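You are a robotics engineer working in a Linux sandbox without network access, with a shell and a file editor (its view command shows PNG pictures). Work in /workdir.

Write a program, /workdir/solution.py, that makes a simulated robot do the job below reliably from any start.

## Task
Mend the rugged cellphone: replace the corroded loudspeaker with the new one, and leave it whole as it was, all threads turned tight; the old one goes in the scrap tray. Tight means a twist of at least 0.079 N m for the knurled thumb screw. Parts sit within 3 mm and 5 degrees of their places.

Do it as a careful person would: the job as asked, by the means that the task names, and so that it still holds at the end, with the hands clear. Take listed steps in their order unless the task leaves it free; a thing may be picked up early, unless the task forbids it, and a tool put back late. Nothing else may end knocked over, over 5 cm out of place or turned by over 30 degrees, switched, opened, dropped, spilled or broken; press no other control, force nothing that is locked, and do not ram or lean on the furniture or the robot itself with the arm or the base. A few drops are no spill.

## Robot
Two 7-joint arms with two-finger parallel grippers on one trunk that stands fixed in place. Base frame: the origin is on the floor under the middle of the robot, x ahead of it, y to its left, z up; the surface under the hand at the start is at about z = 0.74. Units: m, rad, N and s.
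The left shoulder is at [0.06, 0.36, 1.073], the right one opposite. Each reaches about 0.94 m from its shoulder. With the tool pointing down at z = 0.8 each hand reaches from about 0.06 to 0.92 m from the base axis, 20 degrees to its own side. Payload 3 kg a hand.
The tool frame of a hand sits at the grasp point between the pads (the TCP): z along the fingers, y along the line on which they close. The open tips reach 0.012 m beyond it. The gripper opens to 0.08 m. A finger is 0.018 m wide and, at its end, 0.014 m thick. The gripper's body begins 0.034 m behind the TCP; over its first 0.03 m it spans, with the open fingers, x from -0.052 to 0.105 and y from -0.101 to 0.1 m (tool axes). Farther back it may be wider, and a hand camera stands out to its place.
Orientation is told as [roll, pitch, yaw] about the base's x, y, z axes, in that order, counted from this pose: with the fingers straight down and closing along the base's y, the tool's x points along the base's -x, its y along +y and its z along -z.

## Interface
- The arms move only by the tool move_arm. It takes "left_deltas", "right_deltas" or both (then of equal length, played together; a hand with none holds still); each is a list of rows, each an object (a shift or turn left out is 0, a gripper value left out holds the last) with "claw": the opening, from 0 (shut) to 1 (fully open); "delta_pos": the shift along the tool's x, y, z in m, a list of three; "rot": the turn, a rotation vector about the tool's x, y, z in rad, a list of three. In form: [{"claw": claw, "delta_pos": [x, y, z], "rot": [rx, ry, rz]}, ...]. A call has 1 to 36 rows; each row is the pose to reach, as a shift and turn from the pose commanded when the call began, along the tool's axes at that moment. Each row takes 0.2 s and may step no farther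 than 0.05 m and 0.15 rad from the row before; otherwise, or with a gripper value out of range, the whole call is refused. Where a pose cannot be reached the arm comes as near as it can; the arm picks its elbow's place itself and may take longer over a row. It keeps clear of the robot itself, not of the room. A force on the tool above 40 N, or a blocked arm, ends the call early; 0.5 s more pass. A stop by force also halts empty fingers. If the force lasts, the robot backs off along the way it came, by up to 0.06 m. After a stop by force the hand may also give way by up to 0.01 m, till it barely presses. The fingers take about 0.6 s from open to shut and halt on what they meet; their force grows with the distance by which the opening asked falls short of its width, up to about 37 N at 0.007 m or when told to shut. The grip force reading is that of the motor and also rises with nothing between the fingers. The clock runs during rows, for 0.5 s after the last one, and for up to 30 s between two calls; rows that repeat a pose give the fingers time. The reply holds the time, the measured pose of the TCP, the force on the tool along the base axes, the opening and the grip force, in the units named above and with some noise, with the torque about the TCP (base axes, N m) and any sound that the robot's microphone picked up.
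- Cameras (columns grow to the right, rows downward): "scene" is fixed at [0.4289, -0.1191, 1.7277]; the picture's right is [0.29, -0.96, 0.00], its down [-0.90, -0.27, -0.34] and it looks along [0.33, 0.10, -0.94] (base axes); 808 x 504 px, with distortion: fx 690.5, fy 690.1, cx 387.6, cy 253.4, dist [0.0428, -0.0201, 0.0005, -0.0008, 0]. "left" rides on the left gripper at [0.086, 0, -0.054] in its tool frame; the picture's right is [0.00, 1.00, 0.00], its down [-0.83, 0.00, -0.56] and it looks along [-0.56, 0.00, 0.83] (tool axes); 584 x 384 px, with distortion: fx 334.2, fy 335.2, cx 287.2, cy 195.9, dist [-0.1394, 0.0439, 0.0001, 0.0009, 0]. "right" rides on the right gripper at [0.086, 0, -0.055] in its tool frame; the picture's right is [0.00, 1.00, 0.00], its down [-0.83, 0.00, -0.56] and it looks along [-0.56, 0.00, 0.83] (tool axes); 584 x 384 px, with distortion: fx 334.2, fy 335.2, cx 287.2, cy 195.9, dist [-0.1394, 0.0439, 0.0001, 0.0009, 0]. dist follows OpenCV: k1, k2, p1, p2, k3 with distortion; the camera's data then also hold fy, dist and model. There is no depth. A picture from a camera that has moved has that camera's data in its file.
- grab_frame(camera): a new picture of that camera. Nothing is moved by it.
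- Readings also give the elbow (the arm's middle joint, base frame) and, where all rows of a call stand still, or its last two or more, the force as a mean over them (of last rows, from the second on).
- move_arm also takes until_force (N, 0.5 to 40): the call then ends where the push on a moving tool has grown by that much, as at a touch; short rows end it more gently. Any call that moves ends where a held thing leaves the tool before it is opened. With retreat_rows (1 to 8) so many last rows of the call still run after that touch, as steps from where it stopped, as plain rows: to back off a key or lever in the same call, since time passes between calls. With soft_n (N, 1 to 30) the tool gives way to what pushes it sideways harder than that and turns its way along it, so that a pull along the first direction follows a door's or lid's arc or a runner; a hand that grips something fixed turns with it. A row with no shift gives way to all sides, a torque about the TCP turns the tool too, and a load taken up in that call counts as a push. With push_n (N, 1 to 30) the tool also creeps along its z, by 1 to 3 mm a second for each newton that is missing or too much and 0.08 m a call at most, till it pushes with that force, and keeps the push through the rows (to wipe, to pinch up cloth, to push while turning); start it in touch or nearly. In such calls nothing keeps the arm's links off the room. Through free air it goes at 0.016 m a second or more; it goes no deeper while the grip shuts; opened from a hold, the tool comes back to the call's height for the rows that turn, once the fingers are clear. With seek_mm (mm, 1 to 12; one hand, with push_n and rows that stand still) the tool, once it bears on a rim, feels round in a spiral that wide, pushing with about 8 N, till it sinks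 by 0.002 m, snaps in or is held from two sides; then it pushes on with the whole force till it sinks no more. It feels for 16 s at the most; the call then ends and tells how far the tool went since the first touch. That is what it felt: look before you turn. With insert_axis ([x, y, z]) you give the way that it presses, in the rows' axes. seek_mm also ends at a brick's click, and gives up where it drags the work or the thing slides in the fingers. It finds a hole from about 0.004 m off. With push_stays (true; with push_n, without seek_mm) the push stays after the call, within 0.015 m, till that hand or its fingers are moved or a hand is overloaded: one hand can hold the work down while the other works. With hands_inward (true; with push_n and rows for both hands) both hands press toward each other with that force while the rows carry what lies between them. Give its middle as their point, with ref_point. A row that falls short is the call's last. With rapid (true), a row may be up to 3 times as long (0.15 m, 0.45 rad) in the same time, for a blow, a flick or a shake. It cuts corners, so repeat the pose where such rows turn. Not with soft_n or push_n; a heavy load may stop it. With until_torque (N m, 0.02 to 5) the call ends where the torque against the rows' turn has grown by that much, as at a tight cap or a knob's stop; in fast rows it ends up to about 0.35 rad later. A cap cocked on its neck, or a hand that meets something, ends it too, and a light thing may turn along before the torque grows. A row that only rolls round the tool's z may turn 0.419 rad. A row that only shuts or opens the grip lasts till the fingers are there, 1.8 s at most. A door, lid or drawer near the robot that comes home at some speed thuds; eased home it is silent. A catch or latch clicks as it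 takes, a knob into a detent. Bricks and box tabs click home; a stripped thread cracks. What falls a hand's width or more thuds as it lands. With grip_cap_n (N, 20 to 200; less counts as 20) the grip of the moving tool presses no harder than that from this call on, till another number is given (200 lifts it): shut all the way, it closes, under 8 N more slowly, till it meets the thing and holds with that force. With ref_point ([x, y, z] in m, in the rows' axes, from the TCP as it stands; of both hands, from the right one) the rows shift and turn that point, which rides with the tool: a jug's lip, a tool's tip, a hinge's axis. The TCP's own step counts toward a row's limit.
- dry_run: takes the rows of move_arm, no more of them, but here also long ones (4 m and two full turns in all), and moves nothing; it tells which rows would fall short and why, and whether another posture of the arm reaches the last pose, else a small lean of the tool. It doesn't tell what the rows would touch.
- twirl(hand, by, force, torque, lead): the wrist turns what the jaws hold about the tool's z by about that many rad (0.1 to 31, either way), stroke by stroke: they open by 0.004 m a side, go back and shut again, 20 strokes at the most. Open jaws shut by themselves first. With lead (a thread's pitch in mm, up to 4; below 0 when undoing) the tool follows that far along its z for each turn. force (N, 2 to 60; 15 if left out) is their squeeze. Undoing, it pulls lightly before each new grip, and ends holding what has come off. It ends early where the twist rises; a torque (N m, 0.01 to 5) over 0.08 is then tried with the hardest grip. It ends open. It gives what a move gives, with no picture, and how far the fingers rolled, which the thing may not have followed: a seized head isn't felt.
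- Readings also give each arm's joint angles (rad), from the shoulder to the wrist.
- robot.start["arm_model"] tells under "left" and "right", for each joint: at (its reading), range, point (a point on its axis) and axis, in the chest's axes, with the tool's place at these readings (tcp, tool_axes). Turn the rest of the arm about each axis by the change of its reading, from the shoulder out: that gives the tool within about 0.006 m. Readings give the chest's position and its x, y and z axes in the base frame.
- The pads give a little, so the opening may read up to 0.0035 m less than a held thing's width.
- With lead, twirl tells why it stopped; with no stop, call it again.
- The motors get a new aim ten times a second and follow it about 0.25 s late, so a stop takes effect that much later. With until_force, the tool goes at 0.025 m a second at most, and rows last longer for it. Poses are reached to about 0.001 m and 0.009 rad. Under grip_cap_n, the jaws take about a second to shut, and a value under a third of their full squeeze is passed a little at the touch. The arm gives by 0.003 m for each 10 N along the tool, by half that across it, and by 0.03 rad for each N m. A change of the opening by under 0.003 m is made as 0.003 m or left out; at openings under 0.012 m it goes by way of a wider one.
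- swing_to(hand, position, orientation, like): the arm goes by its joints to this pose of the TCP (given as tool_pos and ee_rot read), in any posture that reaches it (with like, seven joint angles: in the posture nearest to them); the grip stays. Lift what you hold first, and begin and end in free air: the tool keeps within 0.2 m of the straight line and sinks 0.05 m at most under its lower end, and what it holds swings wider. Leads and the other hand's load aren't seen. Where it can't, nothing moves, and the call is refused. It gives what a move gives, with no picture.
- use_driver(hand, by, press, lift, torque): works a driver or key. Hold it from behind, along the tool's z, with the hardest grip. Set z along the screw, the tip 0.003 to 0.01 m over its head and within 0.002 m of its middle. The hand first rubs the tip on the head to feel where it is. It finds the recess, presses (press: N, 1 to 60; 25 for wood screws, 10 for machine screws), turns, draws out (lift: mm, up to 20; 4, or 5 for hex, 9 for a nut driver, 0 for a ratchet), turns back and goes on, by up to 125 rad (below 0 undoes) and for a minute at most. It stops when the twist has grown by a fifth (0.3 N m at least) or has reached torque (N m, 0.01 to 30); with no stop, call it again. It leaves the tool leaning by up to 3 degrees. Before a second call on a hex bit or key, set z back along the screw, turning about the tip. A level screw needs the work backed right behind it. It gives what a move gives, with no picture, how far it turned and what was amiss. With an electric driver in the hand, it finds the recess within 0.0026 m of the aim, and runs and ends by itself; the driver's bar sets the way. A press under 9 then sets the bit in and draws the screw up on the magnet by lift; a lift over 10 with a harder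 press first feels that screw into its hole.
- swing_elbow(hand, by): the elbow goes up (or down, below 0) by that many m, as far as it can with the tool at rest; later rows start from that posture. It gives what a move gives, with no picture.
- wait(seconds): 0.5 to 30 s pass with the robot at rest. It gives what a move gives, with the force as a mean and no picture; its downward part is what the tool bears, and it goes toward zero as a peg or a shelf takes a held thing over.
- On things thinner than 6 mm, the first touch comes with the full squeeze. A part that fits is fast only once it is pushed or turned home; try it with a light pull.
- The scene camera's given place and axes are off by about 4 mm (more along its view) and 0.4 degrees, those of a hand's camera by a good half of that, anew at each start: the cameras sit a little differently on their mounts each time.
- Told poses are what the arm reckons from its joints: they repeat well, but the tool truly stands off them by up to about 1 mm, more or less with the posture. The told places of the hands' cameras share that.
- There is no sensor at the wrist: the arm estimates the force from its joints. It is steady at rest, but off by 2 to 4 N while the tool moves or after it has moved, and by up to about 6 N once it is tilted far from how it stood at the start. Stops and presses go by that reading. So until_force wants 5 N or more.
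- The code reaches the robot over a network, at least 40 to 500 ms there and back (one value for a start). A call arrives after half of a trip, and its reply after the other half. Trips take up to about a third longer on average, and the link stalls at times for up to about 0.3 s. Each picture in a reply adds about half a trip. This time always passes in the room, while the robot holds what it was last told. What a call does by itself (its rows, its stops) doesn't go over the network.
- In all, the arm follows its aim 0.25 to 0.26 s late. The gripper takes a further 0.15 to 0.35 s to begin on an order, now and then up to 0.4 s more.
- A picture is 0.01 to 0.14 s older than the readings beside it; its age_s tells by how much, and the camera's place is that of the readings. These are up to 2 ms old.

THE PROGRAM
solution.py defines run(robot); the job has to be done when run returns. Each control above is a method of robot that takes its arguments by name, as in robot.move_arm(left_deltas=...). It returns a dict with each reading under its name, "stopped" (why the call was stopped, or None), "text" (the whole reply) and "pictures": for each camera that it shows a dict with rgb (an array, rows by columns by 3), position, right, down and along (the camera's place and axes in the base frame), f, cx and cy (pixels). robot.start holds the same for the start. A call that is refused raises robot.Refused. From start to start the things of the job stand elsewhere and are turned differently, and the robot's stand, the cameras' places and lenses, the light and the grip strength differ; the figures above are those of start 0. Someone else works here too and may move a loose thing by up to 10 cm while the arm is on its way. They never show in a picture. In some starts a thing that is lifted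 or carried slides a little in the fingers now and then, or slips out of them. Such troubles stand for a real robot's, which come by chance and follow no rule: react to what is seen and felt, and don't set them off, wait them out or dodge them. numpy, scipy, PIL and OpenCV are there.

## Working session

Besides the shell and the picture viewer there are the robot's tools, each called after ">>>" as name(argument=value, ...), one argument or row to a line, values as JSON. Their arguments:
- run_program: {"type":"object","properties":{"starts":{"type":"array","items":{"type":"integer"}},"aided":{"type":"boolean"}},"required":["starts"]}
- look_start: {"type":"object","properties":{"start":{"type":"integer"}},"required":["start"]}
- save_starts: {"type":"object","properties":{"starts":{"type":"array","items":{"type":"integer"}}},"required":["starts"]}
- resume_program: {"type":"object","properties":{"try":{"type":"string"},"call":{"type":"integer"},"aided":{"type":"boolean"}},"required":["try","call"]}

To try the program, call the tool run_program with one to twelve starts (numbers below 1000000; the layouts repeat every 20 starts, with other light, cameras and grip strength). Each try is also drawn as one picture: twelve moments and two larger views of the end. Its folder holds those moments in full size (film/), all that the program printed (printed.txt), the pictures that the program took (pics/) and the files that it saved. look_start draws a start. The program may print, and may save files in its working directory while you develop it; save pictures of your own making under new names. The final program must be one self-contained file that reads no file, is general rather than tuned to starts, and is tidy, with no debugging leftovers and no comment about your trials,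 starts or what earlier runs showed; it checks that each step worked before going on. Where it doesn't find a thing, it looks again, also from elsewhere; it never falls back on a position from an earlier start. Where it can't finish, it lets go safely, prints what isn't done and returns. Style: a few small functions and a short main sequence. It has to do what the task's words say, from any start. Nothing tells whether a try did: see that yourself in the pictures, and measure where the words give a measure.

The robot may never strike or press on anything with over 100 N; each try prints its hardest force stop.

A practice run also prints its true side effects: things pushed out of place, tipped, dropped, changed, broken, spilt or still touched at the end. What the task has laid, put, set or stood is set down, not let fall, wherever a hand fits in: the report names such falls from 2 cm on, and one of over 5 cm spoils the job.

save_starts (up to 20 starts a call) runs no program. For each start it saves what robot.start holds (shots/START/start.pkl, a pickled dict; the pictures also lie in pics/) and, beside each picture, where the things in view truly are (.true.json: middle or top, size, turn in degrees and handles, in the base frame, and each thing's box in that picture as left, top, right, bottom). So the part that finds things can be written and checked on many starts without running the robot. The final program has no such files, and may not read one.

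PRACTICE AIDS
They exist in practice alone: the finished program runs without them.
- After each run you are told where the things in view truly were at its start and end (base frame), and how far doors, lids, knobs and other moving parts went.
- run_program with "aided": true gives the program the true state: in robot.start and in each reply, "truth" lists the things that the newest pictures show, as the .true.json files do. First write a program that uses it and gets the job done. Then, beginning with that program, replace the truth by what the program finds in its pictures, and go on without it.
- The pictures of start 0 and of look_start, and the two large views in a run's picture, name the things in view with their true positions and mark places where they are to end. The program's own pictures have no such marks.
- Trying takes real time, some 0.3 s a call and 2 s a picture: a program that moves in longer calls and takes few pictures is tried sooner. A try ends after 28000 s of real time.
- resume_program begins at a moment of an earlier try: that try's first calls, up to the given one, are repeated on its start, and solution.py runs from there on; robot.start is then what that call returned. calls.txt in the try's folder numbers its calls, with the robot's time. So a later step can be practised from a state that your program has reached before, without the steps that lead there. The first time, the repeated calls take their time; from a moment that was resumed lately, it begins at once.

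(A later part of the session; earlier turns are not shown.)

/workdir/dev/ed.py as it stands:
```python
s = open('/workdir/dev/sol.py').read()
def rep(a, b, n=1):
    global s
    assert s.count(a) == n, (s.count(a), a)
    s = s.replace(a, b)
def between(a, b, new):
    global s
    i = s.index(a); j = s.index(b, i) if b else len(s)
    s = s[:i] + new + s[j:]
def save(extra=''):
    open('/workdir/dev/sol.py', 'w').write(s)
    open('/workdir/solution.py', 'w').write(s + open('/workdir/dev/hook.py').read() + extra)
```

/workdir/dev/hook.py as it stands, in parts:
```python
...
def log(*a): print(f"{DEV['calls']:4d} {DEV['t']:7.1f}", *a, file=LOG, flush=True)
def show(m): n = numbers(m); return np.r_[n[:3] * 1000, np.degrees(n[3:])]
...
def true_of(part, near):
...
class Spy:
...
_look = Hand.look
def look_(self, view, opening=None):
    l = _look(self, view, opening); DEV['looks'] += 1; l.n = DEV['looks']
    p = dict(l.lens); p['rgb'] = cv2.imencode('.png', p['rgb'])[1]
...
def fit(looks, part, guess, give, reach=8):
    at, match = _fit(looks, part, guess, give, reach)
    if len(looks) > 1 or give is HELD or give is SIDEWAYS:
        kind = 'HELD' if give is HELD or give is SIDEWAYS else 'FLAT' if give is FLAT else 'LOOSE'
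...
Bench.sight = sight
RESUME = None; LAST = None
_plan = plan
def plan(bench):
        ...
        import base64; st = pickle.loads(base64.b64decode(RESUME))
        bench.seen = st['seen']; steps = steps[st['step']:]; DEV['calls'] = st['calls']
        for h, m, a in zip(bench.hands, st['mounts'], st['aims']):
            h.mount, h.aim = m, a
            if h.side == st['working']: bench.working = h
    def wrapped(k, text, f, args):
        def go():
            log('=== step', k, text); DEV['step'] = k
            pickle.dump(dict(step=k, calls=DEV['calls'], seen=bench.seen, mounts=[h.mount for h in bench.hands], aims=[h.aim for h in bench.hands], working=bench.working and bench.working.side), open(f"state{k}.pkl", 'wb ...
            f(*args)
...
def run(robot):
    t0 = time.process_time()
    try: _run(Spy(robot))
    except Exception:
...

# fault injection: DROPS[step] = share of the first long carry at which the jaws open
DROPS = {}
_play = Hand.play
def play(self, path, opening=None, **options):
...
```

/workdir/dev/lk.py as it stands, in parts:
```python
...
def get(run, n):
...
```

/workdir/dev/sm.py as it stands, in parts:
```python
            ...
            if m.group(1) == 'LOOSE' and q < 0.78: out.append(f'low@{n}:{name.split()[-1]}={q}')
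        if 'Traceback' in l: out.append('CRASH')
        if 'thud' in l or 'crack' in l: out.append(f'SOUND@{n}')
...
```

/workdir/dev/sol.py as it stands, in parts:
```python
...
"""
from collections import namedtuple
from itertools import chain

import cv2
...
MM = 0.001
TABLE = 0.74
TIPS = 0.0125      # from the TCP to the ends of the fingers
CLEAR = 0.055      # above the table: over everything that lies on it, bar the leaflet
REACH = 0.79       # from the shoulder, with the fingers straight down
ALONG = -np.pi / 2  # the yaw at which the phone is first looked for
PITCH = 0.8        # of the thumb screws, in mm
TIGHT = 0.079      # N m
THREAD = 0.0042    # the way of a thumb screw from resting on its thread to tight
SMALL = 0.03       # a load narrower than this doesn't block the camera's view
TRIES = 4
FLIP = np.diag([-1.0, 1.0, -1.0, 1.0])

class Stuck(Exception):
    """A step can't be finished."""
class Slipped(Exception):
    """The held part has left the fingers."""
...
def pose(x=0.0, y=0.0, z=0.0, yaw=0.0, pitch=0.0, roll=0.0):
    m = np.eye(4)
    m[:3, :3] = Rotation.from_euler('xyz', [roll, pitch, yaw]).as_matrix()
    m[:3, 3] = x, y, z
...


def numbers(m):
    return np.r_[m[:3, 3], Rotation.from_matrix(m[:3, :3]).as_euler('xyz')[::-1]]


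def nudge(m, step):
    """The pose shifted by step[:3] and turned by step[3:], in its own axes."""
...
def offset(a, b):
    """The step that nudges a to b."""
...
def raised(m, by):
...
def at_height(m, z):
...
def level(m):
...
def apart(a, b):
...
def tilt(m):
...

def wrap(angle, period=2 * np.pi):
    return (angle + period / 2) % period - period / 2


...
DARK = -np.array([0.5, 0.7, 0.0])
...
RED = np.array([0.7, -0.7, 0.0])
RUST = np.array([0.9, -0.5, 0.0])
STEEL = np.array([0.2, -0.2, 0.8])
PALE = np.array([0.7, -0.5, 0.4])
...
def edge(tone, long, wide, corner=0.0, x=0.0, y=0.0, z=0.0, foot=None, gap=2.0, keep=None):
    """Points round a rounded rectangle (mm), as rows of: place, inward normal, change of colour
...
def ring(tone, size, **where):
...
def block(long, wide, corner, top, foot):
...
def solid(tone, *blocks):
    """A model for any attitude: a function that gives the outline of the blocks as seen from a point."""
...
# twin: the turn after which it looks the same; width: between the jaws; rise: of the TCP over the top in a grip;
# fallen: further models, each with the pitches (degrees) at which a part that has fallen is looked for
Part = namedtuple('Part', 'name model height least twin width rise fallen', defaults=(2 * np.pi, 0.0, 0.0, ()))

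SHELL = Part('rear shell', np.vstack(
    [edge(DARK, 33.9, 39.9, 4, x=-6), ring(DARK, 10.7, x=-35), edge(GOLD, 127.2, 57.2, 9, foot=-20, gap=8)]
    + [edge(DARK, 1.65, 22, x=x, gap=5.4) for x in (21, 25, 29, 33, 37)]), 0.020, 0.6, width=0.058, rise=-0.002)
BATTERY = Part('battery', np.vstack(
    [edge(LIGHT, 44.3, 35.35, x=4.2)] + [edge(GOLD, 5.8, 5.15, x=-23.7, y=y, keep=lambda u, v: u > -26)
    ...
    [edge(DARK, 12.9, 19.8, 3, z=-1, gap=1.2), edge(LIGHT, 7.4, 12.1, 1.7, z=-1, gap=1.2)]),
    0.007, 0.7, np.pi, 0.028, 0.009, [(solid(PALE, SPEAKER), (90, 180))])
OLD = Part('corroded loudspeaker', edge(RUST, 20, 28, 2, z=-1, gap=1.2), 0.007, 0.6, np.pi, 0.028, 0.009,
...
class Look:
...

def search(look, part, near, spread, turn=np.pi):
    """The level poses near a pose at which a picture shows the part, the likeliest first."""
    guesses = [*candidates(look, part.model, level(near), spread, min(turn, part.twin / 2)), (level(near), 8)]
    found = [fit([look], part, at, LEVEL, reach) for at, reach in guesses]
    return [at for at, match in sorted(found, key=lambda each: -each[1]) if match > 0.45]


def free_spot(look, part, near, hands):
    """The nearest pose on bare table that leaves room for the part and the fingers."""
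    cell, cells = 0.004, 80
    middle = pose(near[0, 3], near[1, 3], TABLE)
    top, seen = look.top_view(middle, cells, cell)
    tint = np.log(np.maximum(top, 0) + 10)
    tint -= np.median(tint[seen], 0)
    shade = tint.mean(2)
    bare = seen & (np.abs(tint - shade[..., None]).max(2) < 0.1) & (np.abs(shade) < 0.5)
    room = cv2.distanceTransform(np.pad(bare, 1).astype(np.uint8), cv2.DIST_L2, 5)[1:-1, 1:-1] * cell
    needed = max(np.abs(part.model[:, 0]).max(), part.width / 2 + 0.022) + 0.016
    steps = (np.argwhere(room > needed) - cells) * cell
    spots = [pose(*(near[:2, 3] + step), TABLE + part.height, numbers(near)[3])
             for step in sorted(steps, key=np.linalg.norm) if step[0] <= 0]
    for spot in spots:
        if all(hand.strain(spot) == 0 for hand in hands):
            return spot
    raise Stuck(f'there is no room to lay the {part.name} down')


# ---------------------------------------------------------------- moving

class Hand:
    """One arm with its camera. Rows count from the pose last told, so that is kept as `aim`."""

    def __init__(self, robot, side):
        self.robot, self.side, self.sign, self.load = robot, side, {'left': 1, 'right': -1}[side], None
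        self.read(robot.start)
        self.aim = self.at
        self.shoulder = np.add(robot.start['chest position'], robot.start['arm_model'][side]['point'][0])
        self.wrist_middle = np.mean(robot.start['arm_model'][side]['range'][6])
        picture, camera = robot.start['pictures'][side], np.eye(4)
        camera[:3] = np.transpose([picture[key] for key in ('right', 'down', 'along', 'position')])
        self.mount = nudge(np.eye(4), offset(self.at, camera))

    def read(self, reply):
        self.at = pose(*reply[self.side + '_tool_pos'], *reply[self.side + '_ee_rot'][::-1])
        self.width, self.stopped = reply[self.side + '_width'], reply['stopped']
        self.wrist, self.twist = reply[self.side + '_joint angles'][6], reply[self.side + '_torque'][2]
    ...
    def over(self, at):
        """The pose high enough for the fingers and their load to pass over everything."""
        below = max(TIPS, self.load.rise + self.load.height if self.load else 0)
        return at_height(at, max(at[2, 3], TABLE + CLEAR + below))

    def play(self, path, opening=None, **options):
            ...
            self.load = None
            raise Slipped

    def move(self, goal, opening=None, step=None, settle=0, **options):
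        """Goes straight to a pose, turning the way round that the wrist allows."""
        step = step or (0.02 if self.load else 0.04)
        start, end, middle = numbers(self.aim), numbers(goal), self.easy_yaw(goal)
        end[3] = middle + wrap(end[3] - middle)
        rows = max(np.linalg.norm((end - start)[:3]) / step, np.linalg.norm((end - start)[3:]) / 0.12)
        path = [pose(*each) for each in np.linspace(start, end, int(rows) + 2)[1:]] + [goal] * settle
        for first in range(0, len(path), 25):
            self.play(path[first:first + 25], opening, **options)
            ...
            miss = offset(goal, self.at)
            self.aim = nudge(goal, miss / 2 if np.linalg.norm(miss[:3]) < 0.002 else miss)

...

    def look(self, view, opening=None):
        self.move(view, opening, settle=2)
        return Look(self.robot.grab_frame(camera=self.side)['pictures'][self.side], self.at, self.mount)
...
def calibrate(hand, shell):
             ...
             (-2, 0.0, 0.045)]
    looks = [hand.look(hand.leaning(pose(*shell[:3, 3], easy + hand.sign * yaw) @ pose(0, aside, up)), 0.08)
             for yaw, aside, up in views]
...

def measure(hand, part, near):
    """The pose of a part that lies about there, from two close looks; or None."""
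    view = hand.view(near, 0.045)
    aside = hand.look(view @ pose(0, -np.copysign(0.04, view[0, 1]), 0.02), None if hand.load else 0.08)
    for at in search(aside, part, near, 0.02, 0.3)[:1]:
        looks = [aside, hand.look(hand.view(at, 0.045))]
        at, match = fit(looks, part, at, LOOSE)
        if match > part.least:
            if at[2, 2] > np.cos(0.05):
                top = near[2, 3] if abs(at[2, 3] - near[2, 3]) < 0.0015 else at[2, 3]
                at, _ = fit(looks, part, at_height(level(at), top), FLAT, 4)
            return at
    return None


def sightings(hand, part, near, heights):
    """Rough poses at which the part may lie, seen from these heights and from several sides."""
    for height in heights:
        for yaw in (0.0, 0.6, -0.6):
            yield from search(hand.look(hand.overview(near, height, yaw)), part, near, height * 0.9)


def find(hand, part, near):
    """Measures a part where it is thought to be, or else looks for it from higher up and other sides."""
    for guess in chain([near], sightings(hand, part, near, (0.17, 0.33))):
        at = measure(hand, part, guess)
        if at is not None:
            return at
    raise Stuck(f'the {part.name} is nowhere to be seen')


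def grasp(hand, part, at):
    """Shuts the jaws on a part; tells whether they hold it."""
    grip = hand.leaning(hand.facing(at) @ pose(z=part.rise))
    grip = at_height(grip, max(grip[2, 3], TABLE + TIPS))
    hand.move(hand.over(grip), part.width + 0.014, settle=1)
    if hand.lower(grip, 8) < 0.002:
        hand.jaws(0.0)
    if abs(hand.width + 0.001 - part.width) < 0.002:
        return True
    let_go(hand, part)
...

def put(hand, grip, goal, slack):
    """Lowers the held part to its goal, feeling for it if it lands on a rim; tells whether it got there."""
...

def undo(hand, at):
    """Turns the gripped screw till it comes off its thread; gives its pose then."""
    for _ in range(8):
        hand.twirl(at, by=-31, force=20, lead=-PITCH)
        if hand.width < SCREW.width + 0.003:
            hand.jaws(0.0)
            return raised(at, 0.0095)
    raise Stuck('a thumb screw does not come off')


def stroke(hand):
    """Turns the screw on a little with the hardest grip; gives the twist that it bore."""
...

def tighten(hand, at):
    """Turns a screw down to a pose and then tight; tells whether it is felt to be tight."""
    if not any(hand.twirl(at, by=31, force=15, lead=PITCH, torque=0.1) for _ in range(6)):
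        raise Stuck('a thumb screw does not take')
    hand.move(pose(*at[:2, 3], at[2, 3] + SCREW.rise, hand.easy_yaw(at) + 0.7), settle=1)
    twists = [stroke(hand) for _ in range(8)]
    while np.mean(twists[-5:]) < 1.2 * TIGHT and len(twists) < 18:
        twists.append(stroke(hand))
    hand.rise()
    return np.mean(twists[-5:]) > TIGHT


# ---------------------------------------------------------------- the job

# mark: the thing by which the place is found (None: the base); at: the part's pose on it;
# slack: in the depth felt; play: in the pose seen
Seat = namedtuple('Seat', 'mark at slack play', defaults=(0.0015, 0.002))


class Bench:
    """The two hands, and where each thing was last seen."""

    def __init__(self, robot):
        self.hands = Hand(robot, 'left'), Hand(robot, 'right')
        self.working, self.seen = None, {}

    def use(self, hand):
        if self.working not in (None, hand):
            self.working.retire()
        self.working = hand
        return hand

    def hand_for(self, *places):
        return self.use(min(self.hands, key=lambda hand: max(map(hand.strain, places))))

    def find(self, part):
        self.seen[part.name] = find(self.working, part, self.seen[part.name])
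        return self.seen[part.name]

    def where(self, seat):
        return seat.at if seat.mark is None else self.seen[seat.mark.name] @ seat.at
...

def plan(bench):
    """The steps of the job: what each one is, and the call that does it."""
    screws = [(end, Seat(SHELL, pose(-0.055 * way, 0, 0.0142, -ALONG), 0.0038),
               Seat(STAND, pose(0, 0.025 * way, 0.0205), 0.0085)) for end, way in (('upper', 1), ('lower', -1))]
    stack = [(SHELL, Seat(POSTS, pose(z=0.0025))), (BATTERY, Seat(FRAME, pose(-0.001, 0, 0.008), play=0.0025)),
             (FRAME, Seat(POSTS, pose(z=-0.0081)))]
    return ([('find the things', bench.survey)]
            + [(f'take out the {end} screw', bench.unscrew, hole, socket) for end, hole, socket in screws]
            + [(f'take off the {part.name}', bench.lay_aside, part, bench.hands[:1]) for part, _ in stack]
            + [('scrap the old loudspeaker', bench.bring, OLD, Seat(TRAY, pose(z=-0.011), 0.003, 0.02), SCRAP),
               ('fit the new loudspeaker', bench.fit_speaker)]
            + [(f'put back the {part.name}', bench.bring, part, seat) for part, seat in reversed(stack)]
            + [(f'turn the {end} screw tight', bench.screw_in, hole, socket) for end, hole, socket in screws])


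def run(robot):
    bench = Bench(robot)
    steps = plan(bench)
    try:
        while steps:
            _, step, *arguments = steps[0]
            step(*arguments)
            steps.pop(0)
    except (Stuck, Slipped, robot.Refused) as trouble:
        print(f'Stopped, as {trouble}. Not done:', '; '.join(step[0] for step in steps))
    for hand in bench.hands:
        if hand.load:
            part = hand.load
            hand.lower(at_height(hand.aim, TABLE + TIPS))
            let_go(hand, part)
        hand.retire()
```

```bash
cd /workdir/dev; cp sol.py sol_v2.py; cat > e1.py <<'E'
from ed import *
rep('''from collections import namedtuple
from itertools import chain
''', '''from collections import namedtuple
from itertools import chain, product
''')
between("CLEAR = 0.055", "REACH =", "CLEAR = 0.041      # above the table: the top of the closed phone\n")
rep("TRIES = 4\n", "STEEP = 0.6        # the most that the hand can lean near the table, any way\nLEAN = 0.96        # the most that it can lean away from its camera\nTRIES = 6\n")
rep("Rotation.from_euler('xyz', [roll, pitch, yaw])", "Rotation.from_euler('ZXY', [yaw, roll, pitch])")
rep("as_euler('xyz')[::-1]]", "as_euler('ZXY')[[0, 2, 1]]]")
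rep('''        self.at = pose(*reply[self.side + '_tool_pos'], *reply[self.side + '_ee_rot'][::-1])
''', '''        roll, pitch, yaw = reply[self.side + '_ee_rot']
        self.at = pose(*reply[self.side + '_tool_pos'], yaw, pitch) @ pose(roll=roll)
''')
rep('''def wrap(angle''', '''def heading(a, b):
    """The yaw of the line between two poses, taken in its outward sense."""
    return wrap(np.arctan2(*(b - a)[1::-1, 3]), np.pi)


def wrap(angle''')
# parts
rep('''# fallen: further models, each with the pitches (degrees) at which a part that has fallen is looked for
Part = namedtuple('Part', 'name model height least twin width rise fallen', defaults=(2 * np.pi, 0.0, 0.0, ()))''',
'''# guises: further models, each with a pitch at which the part can rest
Part = namedtuple('Part', 'name model height least twin width rise guises', defaults=(2 * np.pi, 0.0, 0.0, ()))''')
between("    0.007, 0.7, np.pi, 0.028, 0.009, [(solid(PALE", "POSTS = ", '''    0.007, 0.7, np.pi, 0.028, 0.009, [(solid(PALE, SPEAKER), pitch) for pitch in (np.pi / 2, np.pi)])
OLD = Part('corroded loudspeaker', edge(RUST, 20, 28, 2, z=-1, gap=1.2), 0.007, 0.58, np.pi, 0.028, 0.009,
           [(edge(-RED, 20, 28, 2, z=-1, foot=-7, gap=1.2), 0.0)]
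           + [(solid(tone, SPEAKER), np.pi / 2) for tone in (RUST, -RED)])
SCREW = Part('thumb screw', ring(STEEL, 16.2, z=-0.6), 0.018, 0.7, ROUND, 0.016, 0.0035,
             [(solid(PALE, block(16.2, 16.2, 8.1, -0.3, -7.7), block(3.2, 3.2, 1.6, -8, -18)), pitch)
              for pitch in (1.0, np.pi / 2, np.pi)])
UPPER, LOWER = SCREW._replace(name='upper thumb screw'), SCREW._replace(name='lower thumb screw')
TIP = SCREW._replace(model=edge(DARK, 3.2, 3.2, 1.6, z=-18, gap=0.5, keep=lambda u, v: u < 0.2))
''')
rep("SHELL = Part('rear shell'", "ROUND = 0.001\n\nSHELL = Part('rear shell'")
rep('''

ROUND = 0.001''', '''
ROUND = 0.001''')
between("def search(look", "# ---------------------------------------------------------------- moving", '''def search(look, part, near, spread, turn=np.pi):
    """The poses near a pose, and tilted like it, at which a picture shows the part; the likeliest first."""
    flat = level(near)
    guesses = candidates(look, part.model, flat, spread, min(turn, part.twin / 2), np.linalg.inv(flat) @ near)
    found = [fit([look], part, at, LEVEL, reach) for at, reach in [*guesses, (near, 8)]]
    return [at for at, match in sorted(found, key=lambda each: -each[1]) if match > 0.45]


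def shapes(part):
    """The part with each of its models, and the pitch at which that holds."""
    return [(part, 0.0)] + [(part._replace(model=model), pitch) for model, pitch in part.guises]


def anyhow(looks, part, near, spread):
    """The poses, in any attitude and at any height, at which several looks show the part; the likeliest first."""
    lies = [(shape, pose(pitch=pitch)) for shape, pitch in shapes(part)]
    if part.width > SMALL:
        lies += [(part, pose(pitch=pitch, roll=roll)) for pitch, roll in ((0.35, 0), (-0.35, 0), (0, 0.35), (0, -0.35))]
    found = []
    for look, (shape, lie) in product(looks, lies):
        upright = tilt(lie) == 0
        for at, _ in candidates(look, shape.model, pose(*near[:2, 3], TABLE + 0.02), spread,
                                part.twin / 2 if upright else np.pi, lie):
            ray = look.camera[:3, 3] - at[:3, 3]
            at = max((pose(*ray / ray[2] * up) @ at for up in np.arange(-0.018, 0.04, 0.004)),
                     key=lambda at: sum(each.match(shape, at) for each in looks))
            at, match = fit(looks, shape, at, LEVEL if upright and part.twin == ROUND else FREE)
            if match > 0.4 and min(at[2, 3], (at @ pose(z=-part.height))[2, 3]) > TABLE - 0.005:
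                found.append((match + 0.15 * (shape is part), at))
    return [at for _, at in sorted(found, key=lambda each: -each[0])]


def free_spots(look, near, needed):
    """The places on the table with so much bare room round them, the nearest first."""
    cell, cells = 0.004, 100
    top, seen = look.top_view(pose(*near[:2, 3], TABLE), cells, cell)
    tint = np.log(np.maximum(top, 0) + 10)
    tint -= np.median(tint[seen], 0)
    shade = tint.mean(2)
    bare = seen & (np.abs(tint - shade[..., None]).max(2) < 0.1) & (np.abs(shade) < 0.5)
    room = cv2.distanceTransform(np.pad(bare, 1).astype(np.uint8), cv2.DIST_L2, 5)[1:-1, 1:-1] * cell
    steps = (np.argwhere(room > needed) - cells) * cell
    return (pose(*(near[:2, 3] + step), TABLE) for step in sorted(steps, key=np.linalg.norm))


''')
rep('''        below = max(TIPS, self.load.rise + self.load.height if self.load else 0)
        return at_height(at, max(at[2, 3], TABLE + CLEAR + below))''', '''        return at_height(at, max(at[2, 3], TABLE + CLEAR + TIPS + (self.load.height if self.load else 0.014)))''')
rep("            raise Slipped\n", "            raise Slipped('a part has slipped out of the fingers')\n")
rep('''        step = step or (0.02 if self.load else 0.04)
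        start, end, middle = numbers(self.aim), numbers(goal), self.easy_yaw(goal)
        end[3] = middle + wrap(end[3] - middle)
        rows = max(np.linalg.norm((end - start)[:3]) / step, np.linalg.norm((end - start)[3:]) / 0.12)
        path = [pose(*each) for each in np.linspace(start, end, int(rows) + 2)[1:]] + [goal] * settle
''', '''        pace, turn = (0.008, 0.08) if self.load else (0.04, 0.12)
        start, end, middle = numbers(self.aim), numbers(goal), self.easy_yaw(goal)
        end[3] = middle + np.clip(wrap(end[3] - middle), -self.wrist_reach, self.wrist_reach)
        rows = max(np.linalg.norm((end - start)[:3]) / (step or pace), np.linalg.norm((end - start)[3:]) / turn)
        goal = pose(*end)
        path = [pose(*each) for each in np.linspace(start, end, int(rows) + 2)[1:]] + [goal] * settle
''')
rep('''        self.wrist_middle = np.mean(robot.start['arm_model'][side]['range'][6])
''', '''        low, high = robot.start['arm_model'][side]['range'][6]
        self.wrist_middle, self.wrist_reach = (low + high) / 2, (high - low) / 2 - 0.1
''')
rep('''    def look(self, view, opening=None):
        self.move(view, opening, settle=2)''', '''    def look(self, view):
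        self.move(view, None if self.load else 0.08, settle=2)''')
rep("@ pose(0, aside, up)), 0.08)", "@ pose(0, aside, up)))")
between("def measure(hand", "def put(hand", '''def measure(hand, part, near):
    """The pose of a part that lies about like that, from two close looks; or None."""
    view = hand.view(near, 0.045)
    aside = hand.look(view @ pose(0, -np.copysign(0.04, view[0, 1]), 0.02))
    for shape in [shape for shape, pitch in shapes(part) if abs(pitch - tilt(near)) < 0.8]:
        for at in search(aside, shape, near, 0.02, 0.3)[:1]:
            looks = [aside, hand.look(hand.view(at, 0.045))]
            at, match = fit(looks, shape, at, LOOSE)
            if match > part.least:
                top = near[2, 3] if abs(at[2, 3] - near[2, 3]) < 0.0015 else at[2, 3]
                return fit(looks, shape, at_height(level(at), top), FLAT, 4)[0] if tilt(at) < 0.05 else at
    return None


def plainly(part, at):
    """Of the poses that look the same, the one that is easiest to grip."""
    yaw, pitch = numbers(at)[3:5]
    if tilt(at) > STEEP:
        return at @ pose(yaw=np.pi) if pitch < 0 and part.twin <= np.pi else at
    usual = 0.0 if part.twin == ROUND else ALONG
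    return at @ pose(yaw=usual + wrap(yaw - usual, part.twin) - yaw)


def grasp(hand, part, grip):
    """Shuts the jaws on a part with the hand at a pose; tells whether they hold it."""
    grip = at_height(grip, max(grip[2, 3], TABLE + TIPS + 0.0037 * tilt(grip)))
    hand.move(hand.over(grip @ pose(z=0.013)), part.width + 0.014, settle=1)
    if hand.lower(grip, 8) < max(0.002, (TIPS - part.rise) / 2):
        hand.jaws(0.0)
    if abs(hand.width + 0.001 - part.width) < 0.002:
        return True
    let_go(hand, part)
    return False


def let_go(hand, part):
    hand.jaws(part.width + 0.014)
    hand.rise()


def drag(hand, at, spot):
    """Draws a part to a free spot with the shut fingers on its top; gives its pose then."""
    hand.move(hand.over(hand.leaning(hand.facing(level(at @ pose(z=-0.004))) @ pose(z=0.04))), 0.0, settle=3)
    hand.lower(at_height(hand.aim, TABLE + TIPS))
    way = (spot - at)[:2, 3] * min(1, 0.05 / apart(at, spot))
    hand.play([pose(*way * share) @ hand.aim for share in np.linspace(0.04, 1, 25)], push_n=7)
    hand.aim = hand.at
    hand.rise()
    return pose(*way) @ at


def lift(hand, part, at):
    """Lifts the gripped part from its pose; gives its pose in the hand, which the jaws have centred."""
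    x, _, z, yaw, pitch, _ = numbers(np.linalg.inv(hand.at) @ at)
    hand.load = part
    hand.rise()
    return pose(x, 0, z, np.pi * round(yaw / np.pi), pitch)


def lay_down(hand):
    """Lowers the load till it or the fingers touch, and lets go."""
    hand.lower(at_height(hand.aim, TABLE + TIPS))
    let_go(hand, hand.load)


def tumble(hand, part, at, spot):
    """Lays a gripped part that has overturned at a spot, as near upright as it can rest; gives its pose then."""
    grip = lift(hand, part, at)
    rests = [pitch for _, pitch in shapes(part) if pitch > 0 or part.twin != ROUND]
    rest = min(rests, key=lambda pitch: (pitch < numbers(grip)[4] - STEEP - 0.1, pitch))
    goal = spot @ pose(z=0.01, pitch=rest)
    hand.move(hand.over(goal @ np.linalg.inv(grip)), settle=2)
    lay_down(hand)
    return goal


def carry(hand, grip, goal):
    """Carries the part over its goal, a long one lengthwise lest it roll over in a fall.
    Gives its pose in the hand as it is then seen."""
    end = hand.over(hand.leaning(goal @ np.linalg.inv(grip)))
    if hand.load.width > SMALL and apart(hand.aim, end) > 0.03:
        for at in [pose(*each[:3, 3], heading(hand.aim, end)) for each in (hand.aim, end)]:
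            hand.move(hand.leaning(at))
    look = hand.look(end)
    fits = [(*fit([look], hand.load, look.hand @ raised(grip, -slid), HELD, 12), slid)
            for slid in np.arange(0, TIPS - hand.load.rise, 0.004)]
    at, match, _ = max(fits, key=lambda each: each[1] - 5 * each[2])
    return np.linalg.inv(look.hand) @ at if match > hand.load.least else grip


''')
between("def undo(hand", "def stroke(hand", '''def undo(hand, at):
    """Turns the gripped screw from its tight pose till it comes off its thread; gives its pose then."""
    for _ in range(14):
        hand.twirl(at, by=-31, force=20, lead=-PITCH)
        if hand.width < SCREW.width + 0.003:
            hand.jaws(0.0)
            return pose(*at[:2, 3], at[2, 3] + 0.0095, numbers(hand.at)[3])
    raise Stuck('a thumb screw does not come off')


''')
between("def tighten(hand", "def plan(bench", '''def tighten(hand, at):
    """Turns a screw down to a pose and then tight; tells whether it is felt to be tight."""
    for _ in range(8):
        if hand.twirl(raised(at, 0.003), by=31, force=15, lead=PITCH, torque=0.1):
            hand.move(pose(*at[:2, 3], at[2, 3] + SCREW.rise, hand.easy_yaw(at) + 1), settle=1)
            twists = [stroke(hand) for _ in range(8)]
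            if np.mean(twists) > 0.6 * TIGHT:
                while len(twists) < 16 or len(twists) < 24 and np.mean(twists[-10:]) < TIGHT:
                    twists.append(stroke(hand))
                hand.rise()
                return np.mean(twists[-10:]) > TIGHT
    raise Stuck('a thumb screw does not take')


# ---------------------------------------------------------------- the job

# mark: the thing by which the place is found (None: the base); at: the part's pose on it;
# slack: in the depth felt; play and turn: in the pose seen
Seat = namedtuple('Seat', 'mark at slack play turn', defaults=(0.0015, 0.002, 0.05))


class Bench:
    """The two hands, and where each thing was last seen."""

    def __init__(self, robot):
        self.hands = Hand(robot, 'left'), Hand(robot, 'right')
        self.hand, self.seen = self.hands[1], {}

    def use(self, hand):
        if hand is not self.hand:
            self.hand.retire()
        self.hand = hand
        return hand

    def hand_for(self, *places):
        return self.use(min(self.hands, key=lambda hand: max(map(hand.strain, places))))

    def where(self, seat):
        return seat.at if seat.mark is None else self.seen[seat.mark.name] @ seat.at

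    def sight(self, part, near):
        for height, yaw in product((0.33, 0.26), (0.0, 0.6, -0.6)):
            for at in search(self.hand.look(self.hand.overview(near, height, yaw)), part, near, height * 0.9):
                self.seen[part.name] = at_height(at, near[2, 3])
                return
        raise Stuck(f'the {part.name} is nowhere to be seen')

    def sightings(self, part, near):
        """Rough poses at which a part may lie, seen from higher up and several sides."""
        far = self.seen[POSTS.name][0, 3]
        taken = [self.seen[other.name] for other in (UPPER, LOWER, OLD, NEW) if other.name != part.name]
        for height, spread in ((0.15, 0.11), (0.22, 0.17), (0.33, 0.28)):
            middle = pose(min(near[0, 3], far), near[1, 3])
            looks = [self.hand.look(self.hand.overview(middle, height, yaw)) for yaw in (0.6, 0.0, -0.6)]
            tried = []
            for at in anyhow(looks, part, near, spread):
                if (len(tried) < 4 and at[0, 3] < far + 0.14 and at[2, 3] < TABLE + 0.07
                        and all(apart(at, other) > 0.012 for other in taken)
                        and all(apart(at, other) > 0.008 or abs(tilt(at) - tilt(other)) > 0.3 for other in tried)):
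                    tried.append(at)
                    yield plainly(part, at)

    def find(self, part, lost=None):
        """Measures a part where it was last seen, or else looks for it round there or where it was lost."""
        near = self.seen.get(part.name) if lost is None else lost
        for guess in chain([near] if lost is None else [], self.sightings(part, near)):
            at = measure(self.hand, part, guess)
            if at is not None:
                self.seen[part.name] = at
                return at
        raise Stuck(f'the {part.name} is nowhere to be seen')

    def free_spot(self, near, room, hands, anywhere=False):
        """The nearest place with so much room that these hands reach, as a rule on this side of the phone."""
        phone = self.seen[POSTS.name]
        for back in (0.0, 0.15):
            middle = pose(min(near[0, 3], phone[0, 3]) - back, near[1, 3])
            for spot in free_spots(self.hand.look(self.hand.overview(middle, 0.33 + back / 2, 0.0)), near, room):
                if (anywhere or spot[0, 3] <= phone[0, 3]) and all(hand.strain(spot) == 0 for hand in hands):
                    return spot
        raise Stuck('there is no room to lay a part down')

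    def survey(self):
        """Finds the things from high up, and learns each camera on the closed phone."""
        left, right = self.hands
        self.use(left)
        self.sight(SHELL, pose(0.65, 0.15, TABLE + CLEAR, ALONG))
        calibrate(left, self.seen[SHELL.name])
        phone = measure(left, SHELL, self.seen[SHELL.name])
        self.sight(STAND, pose(phone[0, 3], phone[1, 3] + 0.15, TABLE + STAND.height))
        calibrate(self.use(right), phone)
        for part in (TRAY, REST):
            self.sight(part, pose(phone[0, 3], phone[1, 3] - 0.2, TABLE + part.height, ALONG))
        for part, x, z in ((SHELL, 0, 0), (POSTS, 0, -2.5), (FRAME, 0, -10.6), (BATTERY, 0, -2.5), (POCKET, 27, -20),
                           (OLD, 27, -13), (UPPER, -55, 10), (LOWER, 55, 10)):
            self.seen[part.name] = phone @ pose(x * MM, 0, z * MM)
        self.seen[NEW.name] = pose(*self.seen[REST.name][:2, 3], TABLE + 0.019, ALONG)

    def take(self, part, seat=None):
        """Grips a part, found by its seat or by itself; gives its pose.
        One that is hemmed in is drawn clear first, and one that has overturned is set right."""
        hand, spot = self.hand, None
        for attempt in range(2 * TRIES):
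            at = self.find(seat.mark) @ seat.at if seat and attempt < 2 else self.find(part)
            if tilt(at) < STEEP:
                at = at @ pose(yaw=attempt if part.twin == ROUND else 0)
                grip = hand.leaning(hand.facing(at) @ pose(z=part.rise))
            else:
                at = plainly(part, at)
                spot = self.free_spot(at, 0.11, [hand]) if spot is None else spot
                lean = LEAN if apart(at, spot) < 0.03 else 0.0
                grip = level(at @ pose(z=-0.004)) @ pose(pitch=lean) @ pose(z=0.004)
            if not grasp(hand, part, grip):
                if attempt > (2 if part.twin == ROUND else 0):
                    self.seen[part.name] = drag(hand, at, self.free_spot(at, part.width, [hand], True))
            elif spot is None or tilt(np.linalg.inv(grip) @ at) < 0.25:
                return at
            else:
                self.seen[part.name] = tumble(hand, part, at, spot)
        raise Stuck(f'the {part.name} cannot be gripped')

    def set_down(self, part, at, seat):
        """Carries the gripped part from its pose into a seat, and lets go once it is felt to be in."""
        hand = self.hand
        grip = lift(hand, part, at)
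        for attempt in range(3):
            if attempt:
                hand.rise()
                if seat.mark and part.width < SMALL:
                    self.find(seat.mark)
            goal = self.seen[part.name] = self.where(seat)
            if part.twin == ROUND:
                look = hand.look(hand.over(hand.leaning(level(self.seen[STAND.name]))))
                if insert(hand, look, grip, goal, seat.slack):
                    return let_go(hand, part)
            else:
                grip = carry(hand, grip, goal)
                if put(hand, grip, goal, seat.slack):
                    return let_go(hand, part)
        return lay_down(hand)

    def bring(self, part, seat, source=None):
        """Takes a part from where it lies and sets it into a seat."""
        hand = self.hand_for(self.seen[part.name], self.where(seat))
        for attempt in range(TRIES):
            if seat.mark and (attempt == 0 or seat.mark in (TRAY, STAND)):
                self.find(seat.mark)
            try:
                at = self.take(part, None if attempt else source)
                tight = self.seen[SHELL.name][2, 3] + 0.010
                if part.twin == ROUND and abs(at[2, 3] - tight) < 0.006:
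                    at = undo(hand, at_height(at, tight))
                self.set_down(part, at, seat)
                at = self.find(part)
            except Slipped:
                hand.rise()
                at = self.find(part, lost=hand.at)
            miss = offset(self.where(seat), at)
            miss[5] = wrap(miss[5], part.twin)
            if np.linalg.norm(miss[:3]) < seat.play and np.linalg.norm(miss[3:]) < seat.turn:
                return
        raise Stuck(f'the {part.name} does not get to its place')

    def lay_aside(self, part, hands):
        self.hand_for(self.seen[part.name])
        phone = self.seen[POSTS.name]
        spot = self.free_spot(phone, max(np.abs(part.model[:, 0]).max(), part.width / 2 + 0.022) + 0.016, hands)
        yaw = heading(phone, spot) if part.width > SMALL else ALONG
        self.bring(part, Seat(None, spot @ pose(z=part.height, yaw=yaw), 0.003, 0.02, 0.5))

    def fit_speaker(self):
        if all(hand.strain(self.seen[NEW.name]) + hand.strain(self.seen[POCKET.name]) for hand in self.hands):
            self.lay_aside(NEW, self.hands)
        self.bring(NEW, Seat(POCKET, pose(z=0.007)))

    def screw_in(self, screw, socket, hole):
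        self.bring(screw, hole, socket)
        home = raised(self.take(screw, hole), -THREAD)
        tight, self.seen[screw.name] = tighten(self.hand, home), home
        if abs(self.find(screw)[2, 3] - home[2, 3]) > 0.003:
            raise Stuck(f'the {screw.name} stands proud')
        if not tight:
            print(f'The {screw.name} is as tight as the fingers can turn it, which may not be enough.')


''')
between("def plan(bench", "", '''def plan(bench):
    """The steps of the job: what each one is, and the call that does it."""
    screws = [(screw, Seat(STAND, pose(0, 0.025 * way, 0.0205), 0.0085, 0.004, 0.3),
               Seat(SHELL, pose(-0.055 * way, 0, 0.0142, -ALONG), 0.0038, 0.0035, 0.3))
              for screw, way in ((UPPER, 1), (LOWER, -1))]
    stack = [(SHELL, Seat(POSTS, pose(z=0.0025))), (BATTERY, Seat(FRAME, pose(-0.001, 0, 0.008), play=0.0025)),
             (FRAME, Seat(POSTS, pose(z=-0.0081)))]
    return ([('find the things', bench.survey)]
            + [(f'take out the {screw.name}', bench.bring, screw, socket, hole._replace(at=raised(hole.at, -THREAD)))
               for screw, socket, hole in screws]
            + [(f'take off the {part.name}', bench.lay_aside, part, bench.hands[:1]) for part, _ in stack]
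            + [('scrap the old loudspeaker', bench.bring, OLD, Seat(TRAY, pose(z=-0.011), 0.003, 0.042, np.inf)),
               ('fit the new loudspeaker', bench.fit_speaker)]
            + [(f'put back the {part.name}', bench.bring, part, seat) for part, seat in reversed(stack)]
            + [(f'turn the {screw.name} tight', bench.screw_in, screw, *seats) for screw, *seats in screws])


def run(robot):
    bench = Bench(robot)
    steps = plan(bench)
    troubles = Stuck, Slipped, robot.Refused
    try:
        while steps:
            _, step, *arguments = steps[0]
            step(*arguments)
            steps.pop(0)
    except troubles as trouble:
        print(f'Stopped, as {trouble}. Not done:', '; '.join(step[0] for step in steps))
    try:
        if bench.hand.load:
            lay_down(bench.hand)
        let_go(bench.hand, bench.hand.load or SCREW) if bench.hand.width < 0.02 else bench.hand.rise()
        bench.hand.retire()
    except troubles as trouble:
        print(f'The hands may not be clear, as {trouble}.')
''')
save()
E
python e1.py; python - <<'E'
import pickle
s=pickle.load(open('/workdir/shots/0/start.pkl','rb'))
for h in ('left','right'): print(s['arm_model'][h]['range'])
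E
```

```text
[[-2.86234, 2.86234], [-1.72788, 1.72788], [-2.86234, 2.86234], [0.10472, 3.03687], [-2.86234, 2.86234], [-0.57596, 3.12414], [-3.64774, 2.07694]]
[[-2.86234, 2.86234], [-1.72788, 1.72788], [-2.86234, 2.86234], [0.10472, 3.03687], [-2.86234, 2.86234], [-0.57596, 3.12414], [-3.64774, 2.07694]]
```

```bash
cd /workdir/dev; cat > e2.py <<'E'
from ed import *
rep("(pitch < numbers(grip)[4] - STEEP - 0.1, pitch))", "(pitch < tilt(grip) - STEEP - 0.1, pitch))")
rep('''def plainly(part, at):
    """Of the poses that look the same, the one that is easiest to grip."""
    yaw, pitch = numbers(at)[3:5]
    if tilt(at) > STEEP:
        return at @ pose(yaw=np.pi) if pitch < 0 and part.twin <= np.pi else at
    usual = 0.0 if part.twin == ROUND else ALONG
    return at @ pose(yaw=usual + wrap(yaw - usual, part.twin) - yaw)
''', '''def plainly(part, at, before):
    """Of the poses that look the same, the one that is turned as before, or, if overturned, that pitches forward."""
    if tilt(at) > STEEP:
        return at @ pose(yaw=np.pi) if numbers(at)[4] < 0 and part.twin <= np.pi else at
    turn = numbers(at)[3] - numbers(before)[3]
    return at @ pose(yaw=wrap(turn, part.twin) - turn)
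''')
rep("        far = self.seen[POSTS.name][0, 3]\n", "        far = self.phone[0, 3]\n")
rep("[self.seen[other.name] for other in (UPPER, LOWER, OLD, NEW) if other.name != part.name]",
    "[self.seen[name] for name in {UPPER.name, LOWER.name, OLD.name, NEW.name} & set(self.seen) - {part.name}]")
rep("yield plainly(part, at)", "yield plainly(part, at, self.seen[part.name])")
rep('''                self.seen[part.name] = at
                return at
''', '''                self.seen[part.name] = plainly(part, at, guess)
                return self.seen[part.name]
''')
rep("                at = plainly(part, at)\n", "")
rep("self.seen.get(part.name) if", "self.seen[part.name] if")
rep('''        phone = self.seen[POSTS.name]
        for back in (0.0, 0.15):
            middle = pose(min(near[0, 3], phone[0, 3]) - back, near[1, 3])''', '''        far = self.phone[0, 3]
        for back in (0.0, 0.15):
            middle = pose(min(near[0, 3], far) - back, near[1, 3])''')
rep("spot[0, 3] <= phone[0, 3])", "spot[0, 3] <= far)")
rep("self.hand, self.seen = self.hands[1], {}", "self.hand, self.seen, self.phone = self.hands[1], {}, None")
rep('''        calibrate(left, self.seen[SHELL.name])
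        phone = measure(left, SHELL, self.seen[SHELL.name])
''', '''        self.phone = self.seen[SHELL.name]
        calibrate(left, self.phone)
        self.phone = phone = self.find(SHELL)
''')
rep('''((SHELL, 0, 0), (POSTS, 0, -2.5), (FRAME, 0, -10.6), (BATTERY, 0, -2.5), (POCKET, 27, -20),
                           (OLD, 27, -13), (UPPER''', '''((POSTS, 0, -2.5), (FRAME, 0, -10.6), (BATTERY, 0, -2.5), (POCKET, 27, -20), (OLD, 27, -13),
                           (UPPER''')
rep("tight = self.seen[SHELL.name][2, 3] + 0.010", "tight = self.phone[2, 3] + 0.010")
rep('''        phone = self.seen[POSTS.name]
        spot = self.free_spot(phone, max(np.abs(part.model[:, 0]).max(), part.width / 2 + 0.022) + 0.016, hands)
        yaw = heading(phone, spot)''', '''        spot = self.free_spot(self.phone, max(np.abs(part.model[:, 0]).max(), part.width / 2 + 0.022) + 0.016, hands)
        yaw = heading(self.phone, spot)''')
rep("        let_go(bench.hand, bench.hand.load or SCREW) if bench.hand.width < 0.02 else bench.hand.rise()\n", "        bench.hand.rise()\n")
rep("hand.move(hand.over(goal @ np.linalg.inv(grip)), settle=2)", "hand.move(raised(hand.over(goal @ np.linalg.inv(grip)), 0.008), settle=2)")
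h = open('hook.py').read()
h = h.replace("def look_(self, view, opening=None):\n    l = _look(self, view, opening)", "def look_(self, view):\n    l = _look(self, view)")
h = h.replace("if h.side == st['working']: bench.working = h", "if h.side == st['working']: bench.hand = h")
h = h.replace("bench.seen = st['seen'];", "bench.seen = st['seen']; bench.phone = st['phone'];")
h = h.replace("working=bench.working and bench.working.side)", "working=bench.hand.side, phone=bench.phone)")
h = h.replace("    if len(looks) > 1 or give is HELD or give is SIDEWAYS:", "    if len(looks) == 2 or give is HELD and match > 0.5 or give is SIDEWAYS:")
h = h.replace("RESUME = None; LAST = None", '''_anyhow = anyhow
def anyhow(looks, part, near, spread):
    r = _anyhow(looks, part, near, spread); log('anyhow', part.name, [l.n for l in looks], [show(a) for a in r[:2]], 'true', true_of(part, near)); return r
_grasp = grasp
def grasp(hand, part, grip):
    r = _grasp(hand, part, grip); log('grasp', 'ok' if r else 'NOGRIP', part.name, show(grip), 'true', true_of(part, grip)); return r
_drag = drag
def drag(hand, at, spot):
    log('drag', show(at), show(spot)); return _drag(hand, at, spot)
_tumble = tumble
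def tumble(hand, part, at, spot):
    r = _tumble(hand, part, at, spot); log('tumbled', part.name, show(at), '->', show(r)); return r
RESUME = None; LAST = None''')
open('hook.py', 'w').write(h)
save('''
def run(robot):
    b = Bench(robot)
    for hand in b.hands:
        b.use(hand)
        for x, y in ((0.33, 0.1), (0.42, 0.33), (0.42, -0.13), (0.55, 0.05), (0.62, 0.4), (0.62, -0.1)):
            y *= hand.sign; out = []
            for rel in (-90, -45, 0, 45, 90):
                yaw = hand.bearing(pose(x, y)) + np.radians(rel); res = ''
                for p in (0, 0.96, -0.62, 0):
                    g = pose(x, y, 0.875, yaw, p)
                    try: hand.move(g, settle=2)
                    except Exception as e: res += 'X'
                    m = offset(g, hand.at); res += '.' if np.linalg.norm(m[:3]) < 0.002 and np.linalg.norm(m[3:]) < 0.03 else f'[{np.linalg.norm(m[:3])*1000:.0f},{np.degrees(np.linalg.norm(m[3:])):.0f}]'
                out.append(f'{rel}:{res}')
            print(hand.side, x, y, *out)
''')
E
python e2.py; python -c "import sol"; awk 'length>120' sol.py
```

```text
        taken = [self.seen[name] for name in {UPPER.name, LOWER.name, OLD.name, NEW.name} & set(self.seen) - {part.name}]
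```

>>> run_program(
  starts=[60],
  aided=true,
)

```text
start 60: the program ran to its end; ended at 758 s after 247 calls; force stops 0; side effects: none; picture: runs/031_start60/film.png
truly, at the start (base frame, m): new loudspeaker middle [0.803, -0.219, 0.755], turned -98.0 degrees; yellow rear shell middle [0.708, 0.01, 0.771], turned -90.0 degrees; knurled thumb screw middle [0.708, 0.065, 0.782], turned -90.0 degrees; knurled thumb screw middle [0.708, -0.045, 0.782], turned -90.0 degrees; scrap tray top [0.638, -0.23, 0.744], turned -90.0 degrees; scrap tray middle [0.638, -0.23, 0.751], turned -90.0 degrees; spare part rest middle [0.803, -0.219, 0.746], turned -98.0 degrees; screw stand middle [0.788, 0.21, 0.746], turned -90.0 degrees; rugged cellphone middle [0.708, 0.01, 0.766], turned -90.0 degrees
truly, at the end (base frame, m): new loudspeaker middle [0.803, -0.219, 0.755], turned -98.0 degrees; yellow rear shell middle [0.708, 0.01, 0.771], turned -90.0 degrees; knurled thumb screw middle [0.708, 0.065, 0.782], turned -90.0 degrees; knurled thumb screw middle [0.708, -0.045, 0.782], turned -90.0 degrees; scrap tray top [0.638, -0.23, 0.744], turned -90.0 degrees; rugged cellphone middle [0.708, 0.01, 0.766], turned -90.0 degrees; screw stand middle [0.788, 0.21, 0.746], turned -90.0 degrees; leaflet middle [0.951, 0.093, 0.873], turned -94.0 degrees; black thumb nut middle [0.603, 0.586, 0.753], turned -90.0 degrees; scrap tray middle [0.638, -0.23, 0.751], turned -90.0 degrees; spare part rest middle [0.803, -0.219, 0.746], turned -98.0 degrees; red clamp bar middle [0.663, 0.67, 0.757], turned -90.0 degrees
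left 0.33 0.1 -90:.... -45:.... 0:.... 45:.... 90:....
left 0.42 0.33 -90:.... -45:.... 0:.... 45:.... 90:....
left 0.42 -0.13 -90:.... -45:.[1,18][1,9][1,4] 0:[0,2][0,7][0,4][1,2] 45:.... 90:...[0,5]
left 0.55 0.05 -90:.... -45:.... 0:.... 45:.... 90:...[0,4]
left 0.62 0.4 -90:.... -45:.... 0:.... 45:.... 90:....
left 0.62 -0.1 -90:.... -45:.[1,25][1,12][0,6] 0:[0,3][1,33][1,16][0,8] 45:[1,4][1,24][1,12][0,6] 90:[0,3]...
right 0.33 -0.1 -90:...[1,5] -45:.... 0:.... 45:.... 90:....
right 0.42 -0.33 -90:.... -45:.... 0:.... 45:.... 90:....
right 0.42 0.13 -90:.... -45:.... 0:.[1,7][0,3][1,2] 45:.[1,17][0,9][0,4] 90:[1,2]...
right 0.55 -0.05 -90:...[1,2] -45:.... 0:.... 45:.... 90:....
right 0.62 -0.4 -90:.... -45:.... 0:.... 45:.... 90:....
right 0.62 0.1 -90:.... -45:.[2,25].. 0:.[1,33][1,17][1,8] 45:[0,4][1,23][1,12][0,6] 90:[0,3]...
```

```bash
cd /workdir/dev; cat > e3.py <<'E'
from ed import *
rep('''            self.aim = nudge(goal, miss / 2 if np.linalg.norm(miss[:3]) < 0.002 else miss)''',
'''            self.aim = nudge(goal, miss / 2 if np.linalg.norm(miss * [1, 1, 1, 0.1, 0.1, 0.1]) < 0.0025 else miss)''')
rep("goal = spot @ pose(z=0.01, pitch=rest)", "goal = spot @ pose(z=0.01, yaw=hand.bearing(spot) - hand.sign * np.pi / 2, pitch=rest)")
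rep("        taken = [self.seen[name] for name in {UPPER.name, LOWER.name, OLD.name, NEW.name} & set(self.seen) - {part.name}]\n",
    "        others = {UPPER.name, LOWER.name, OLD.name, NEW.name} & set(self.seen) - {part.name}\n")
rep("all(apart(at, other) > 0.012 for other in taken)", "all(apart(at, self.seen[name]) > 0.012 for name in others)")
h = open('hook.py').read()
h = h.replace("    t0 = time.process_time()\n", "    t0 = time.process_time(); rng = np.random.default_rng(int(abs(robot.start['left_tool_pos'][0] * 1e4 + robot.start['pictures']['scene']['f'] * 1e3)) if 'scene' in robot.start.get('pictures', {}) else 1)\n    for k in RANDOM: DROPS[k] = rng.uniform(0.1, 0.9)\n")
h = h.replace("DROPS = {}\n", "DROPS = {}; RANDOM = []\n")
open('hook.py', 'w').write(h)
save('RANDOM = [1, 2]; LAST = 2\n')
t = open('sm.py').read()
t = t.replace("        if 'Traceback' in l", """        if 'DROPPED' in l: out.append(f'DROP@{n}')
        if ' anyhow ' in l: m = re.search(r'true \\[\\d+, -?\\d+, (\\d+), \\S+ ([\\d.]+)', l); out.append('any' + (f'(z{m.group(1)},t{float(m.group(2)):.0f})' if m else ''))
        if 'NOGRIP' in l: out.append(f'NOGRIP@{n}')
        if ' drag ' in l: out.append(f'drag@{n}')
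        if ' tumbled ' in l: out.append(f'tumble@{n}')
        if 'Traceback' in l""")
open('sm.py', 'w').write(t)
E
python e3.py; python -c "import sol"
```

```text
(no output)
```

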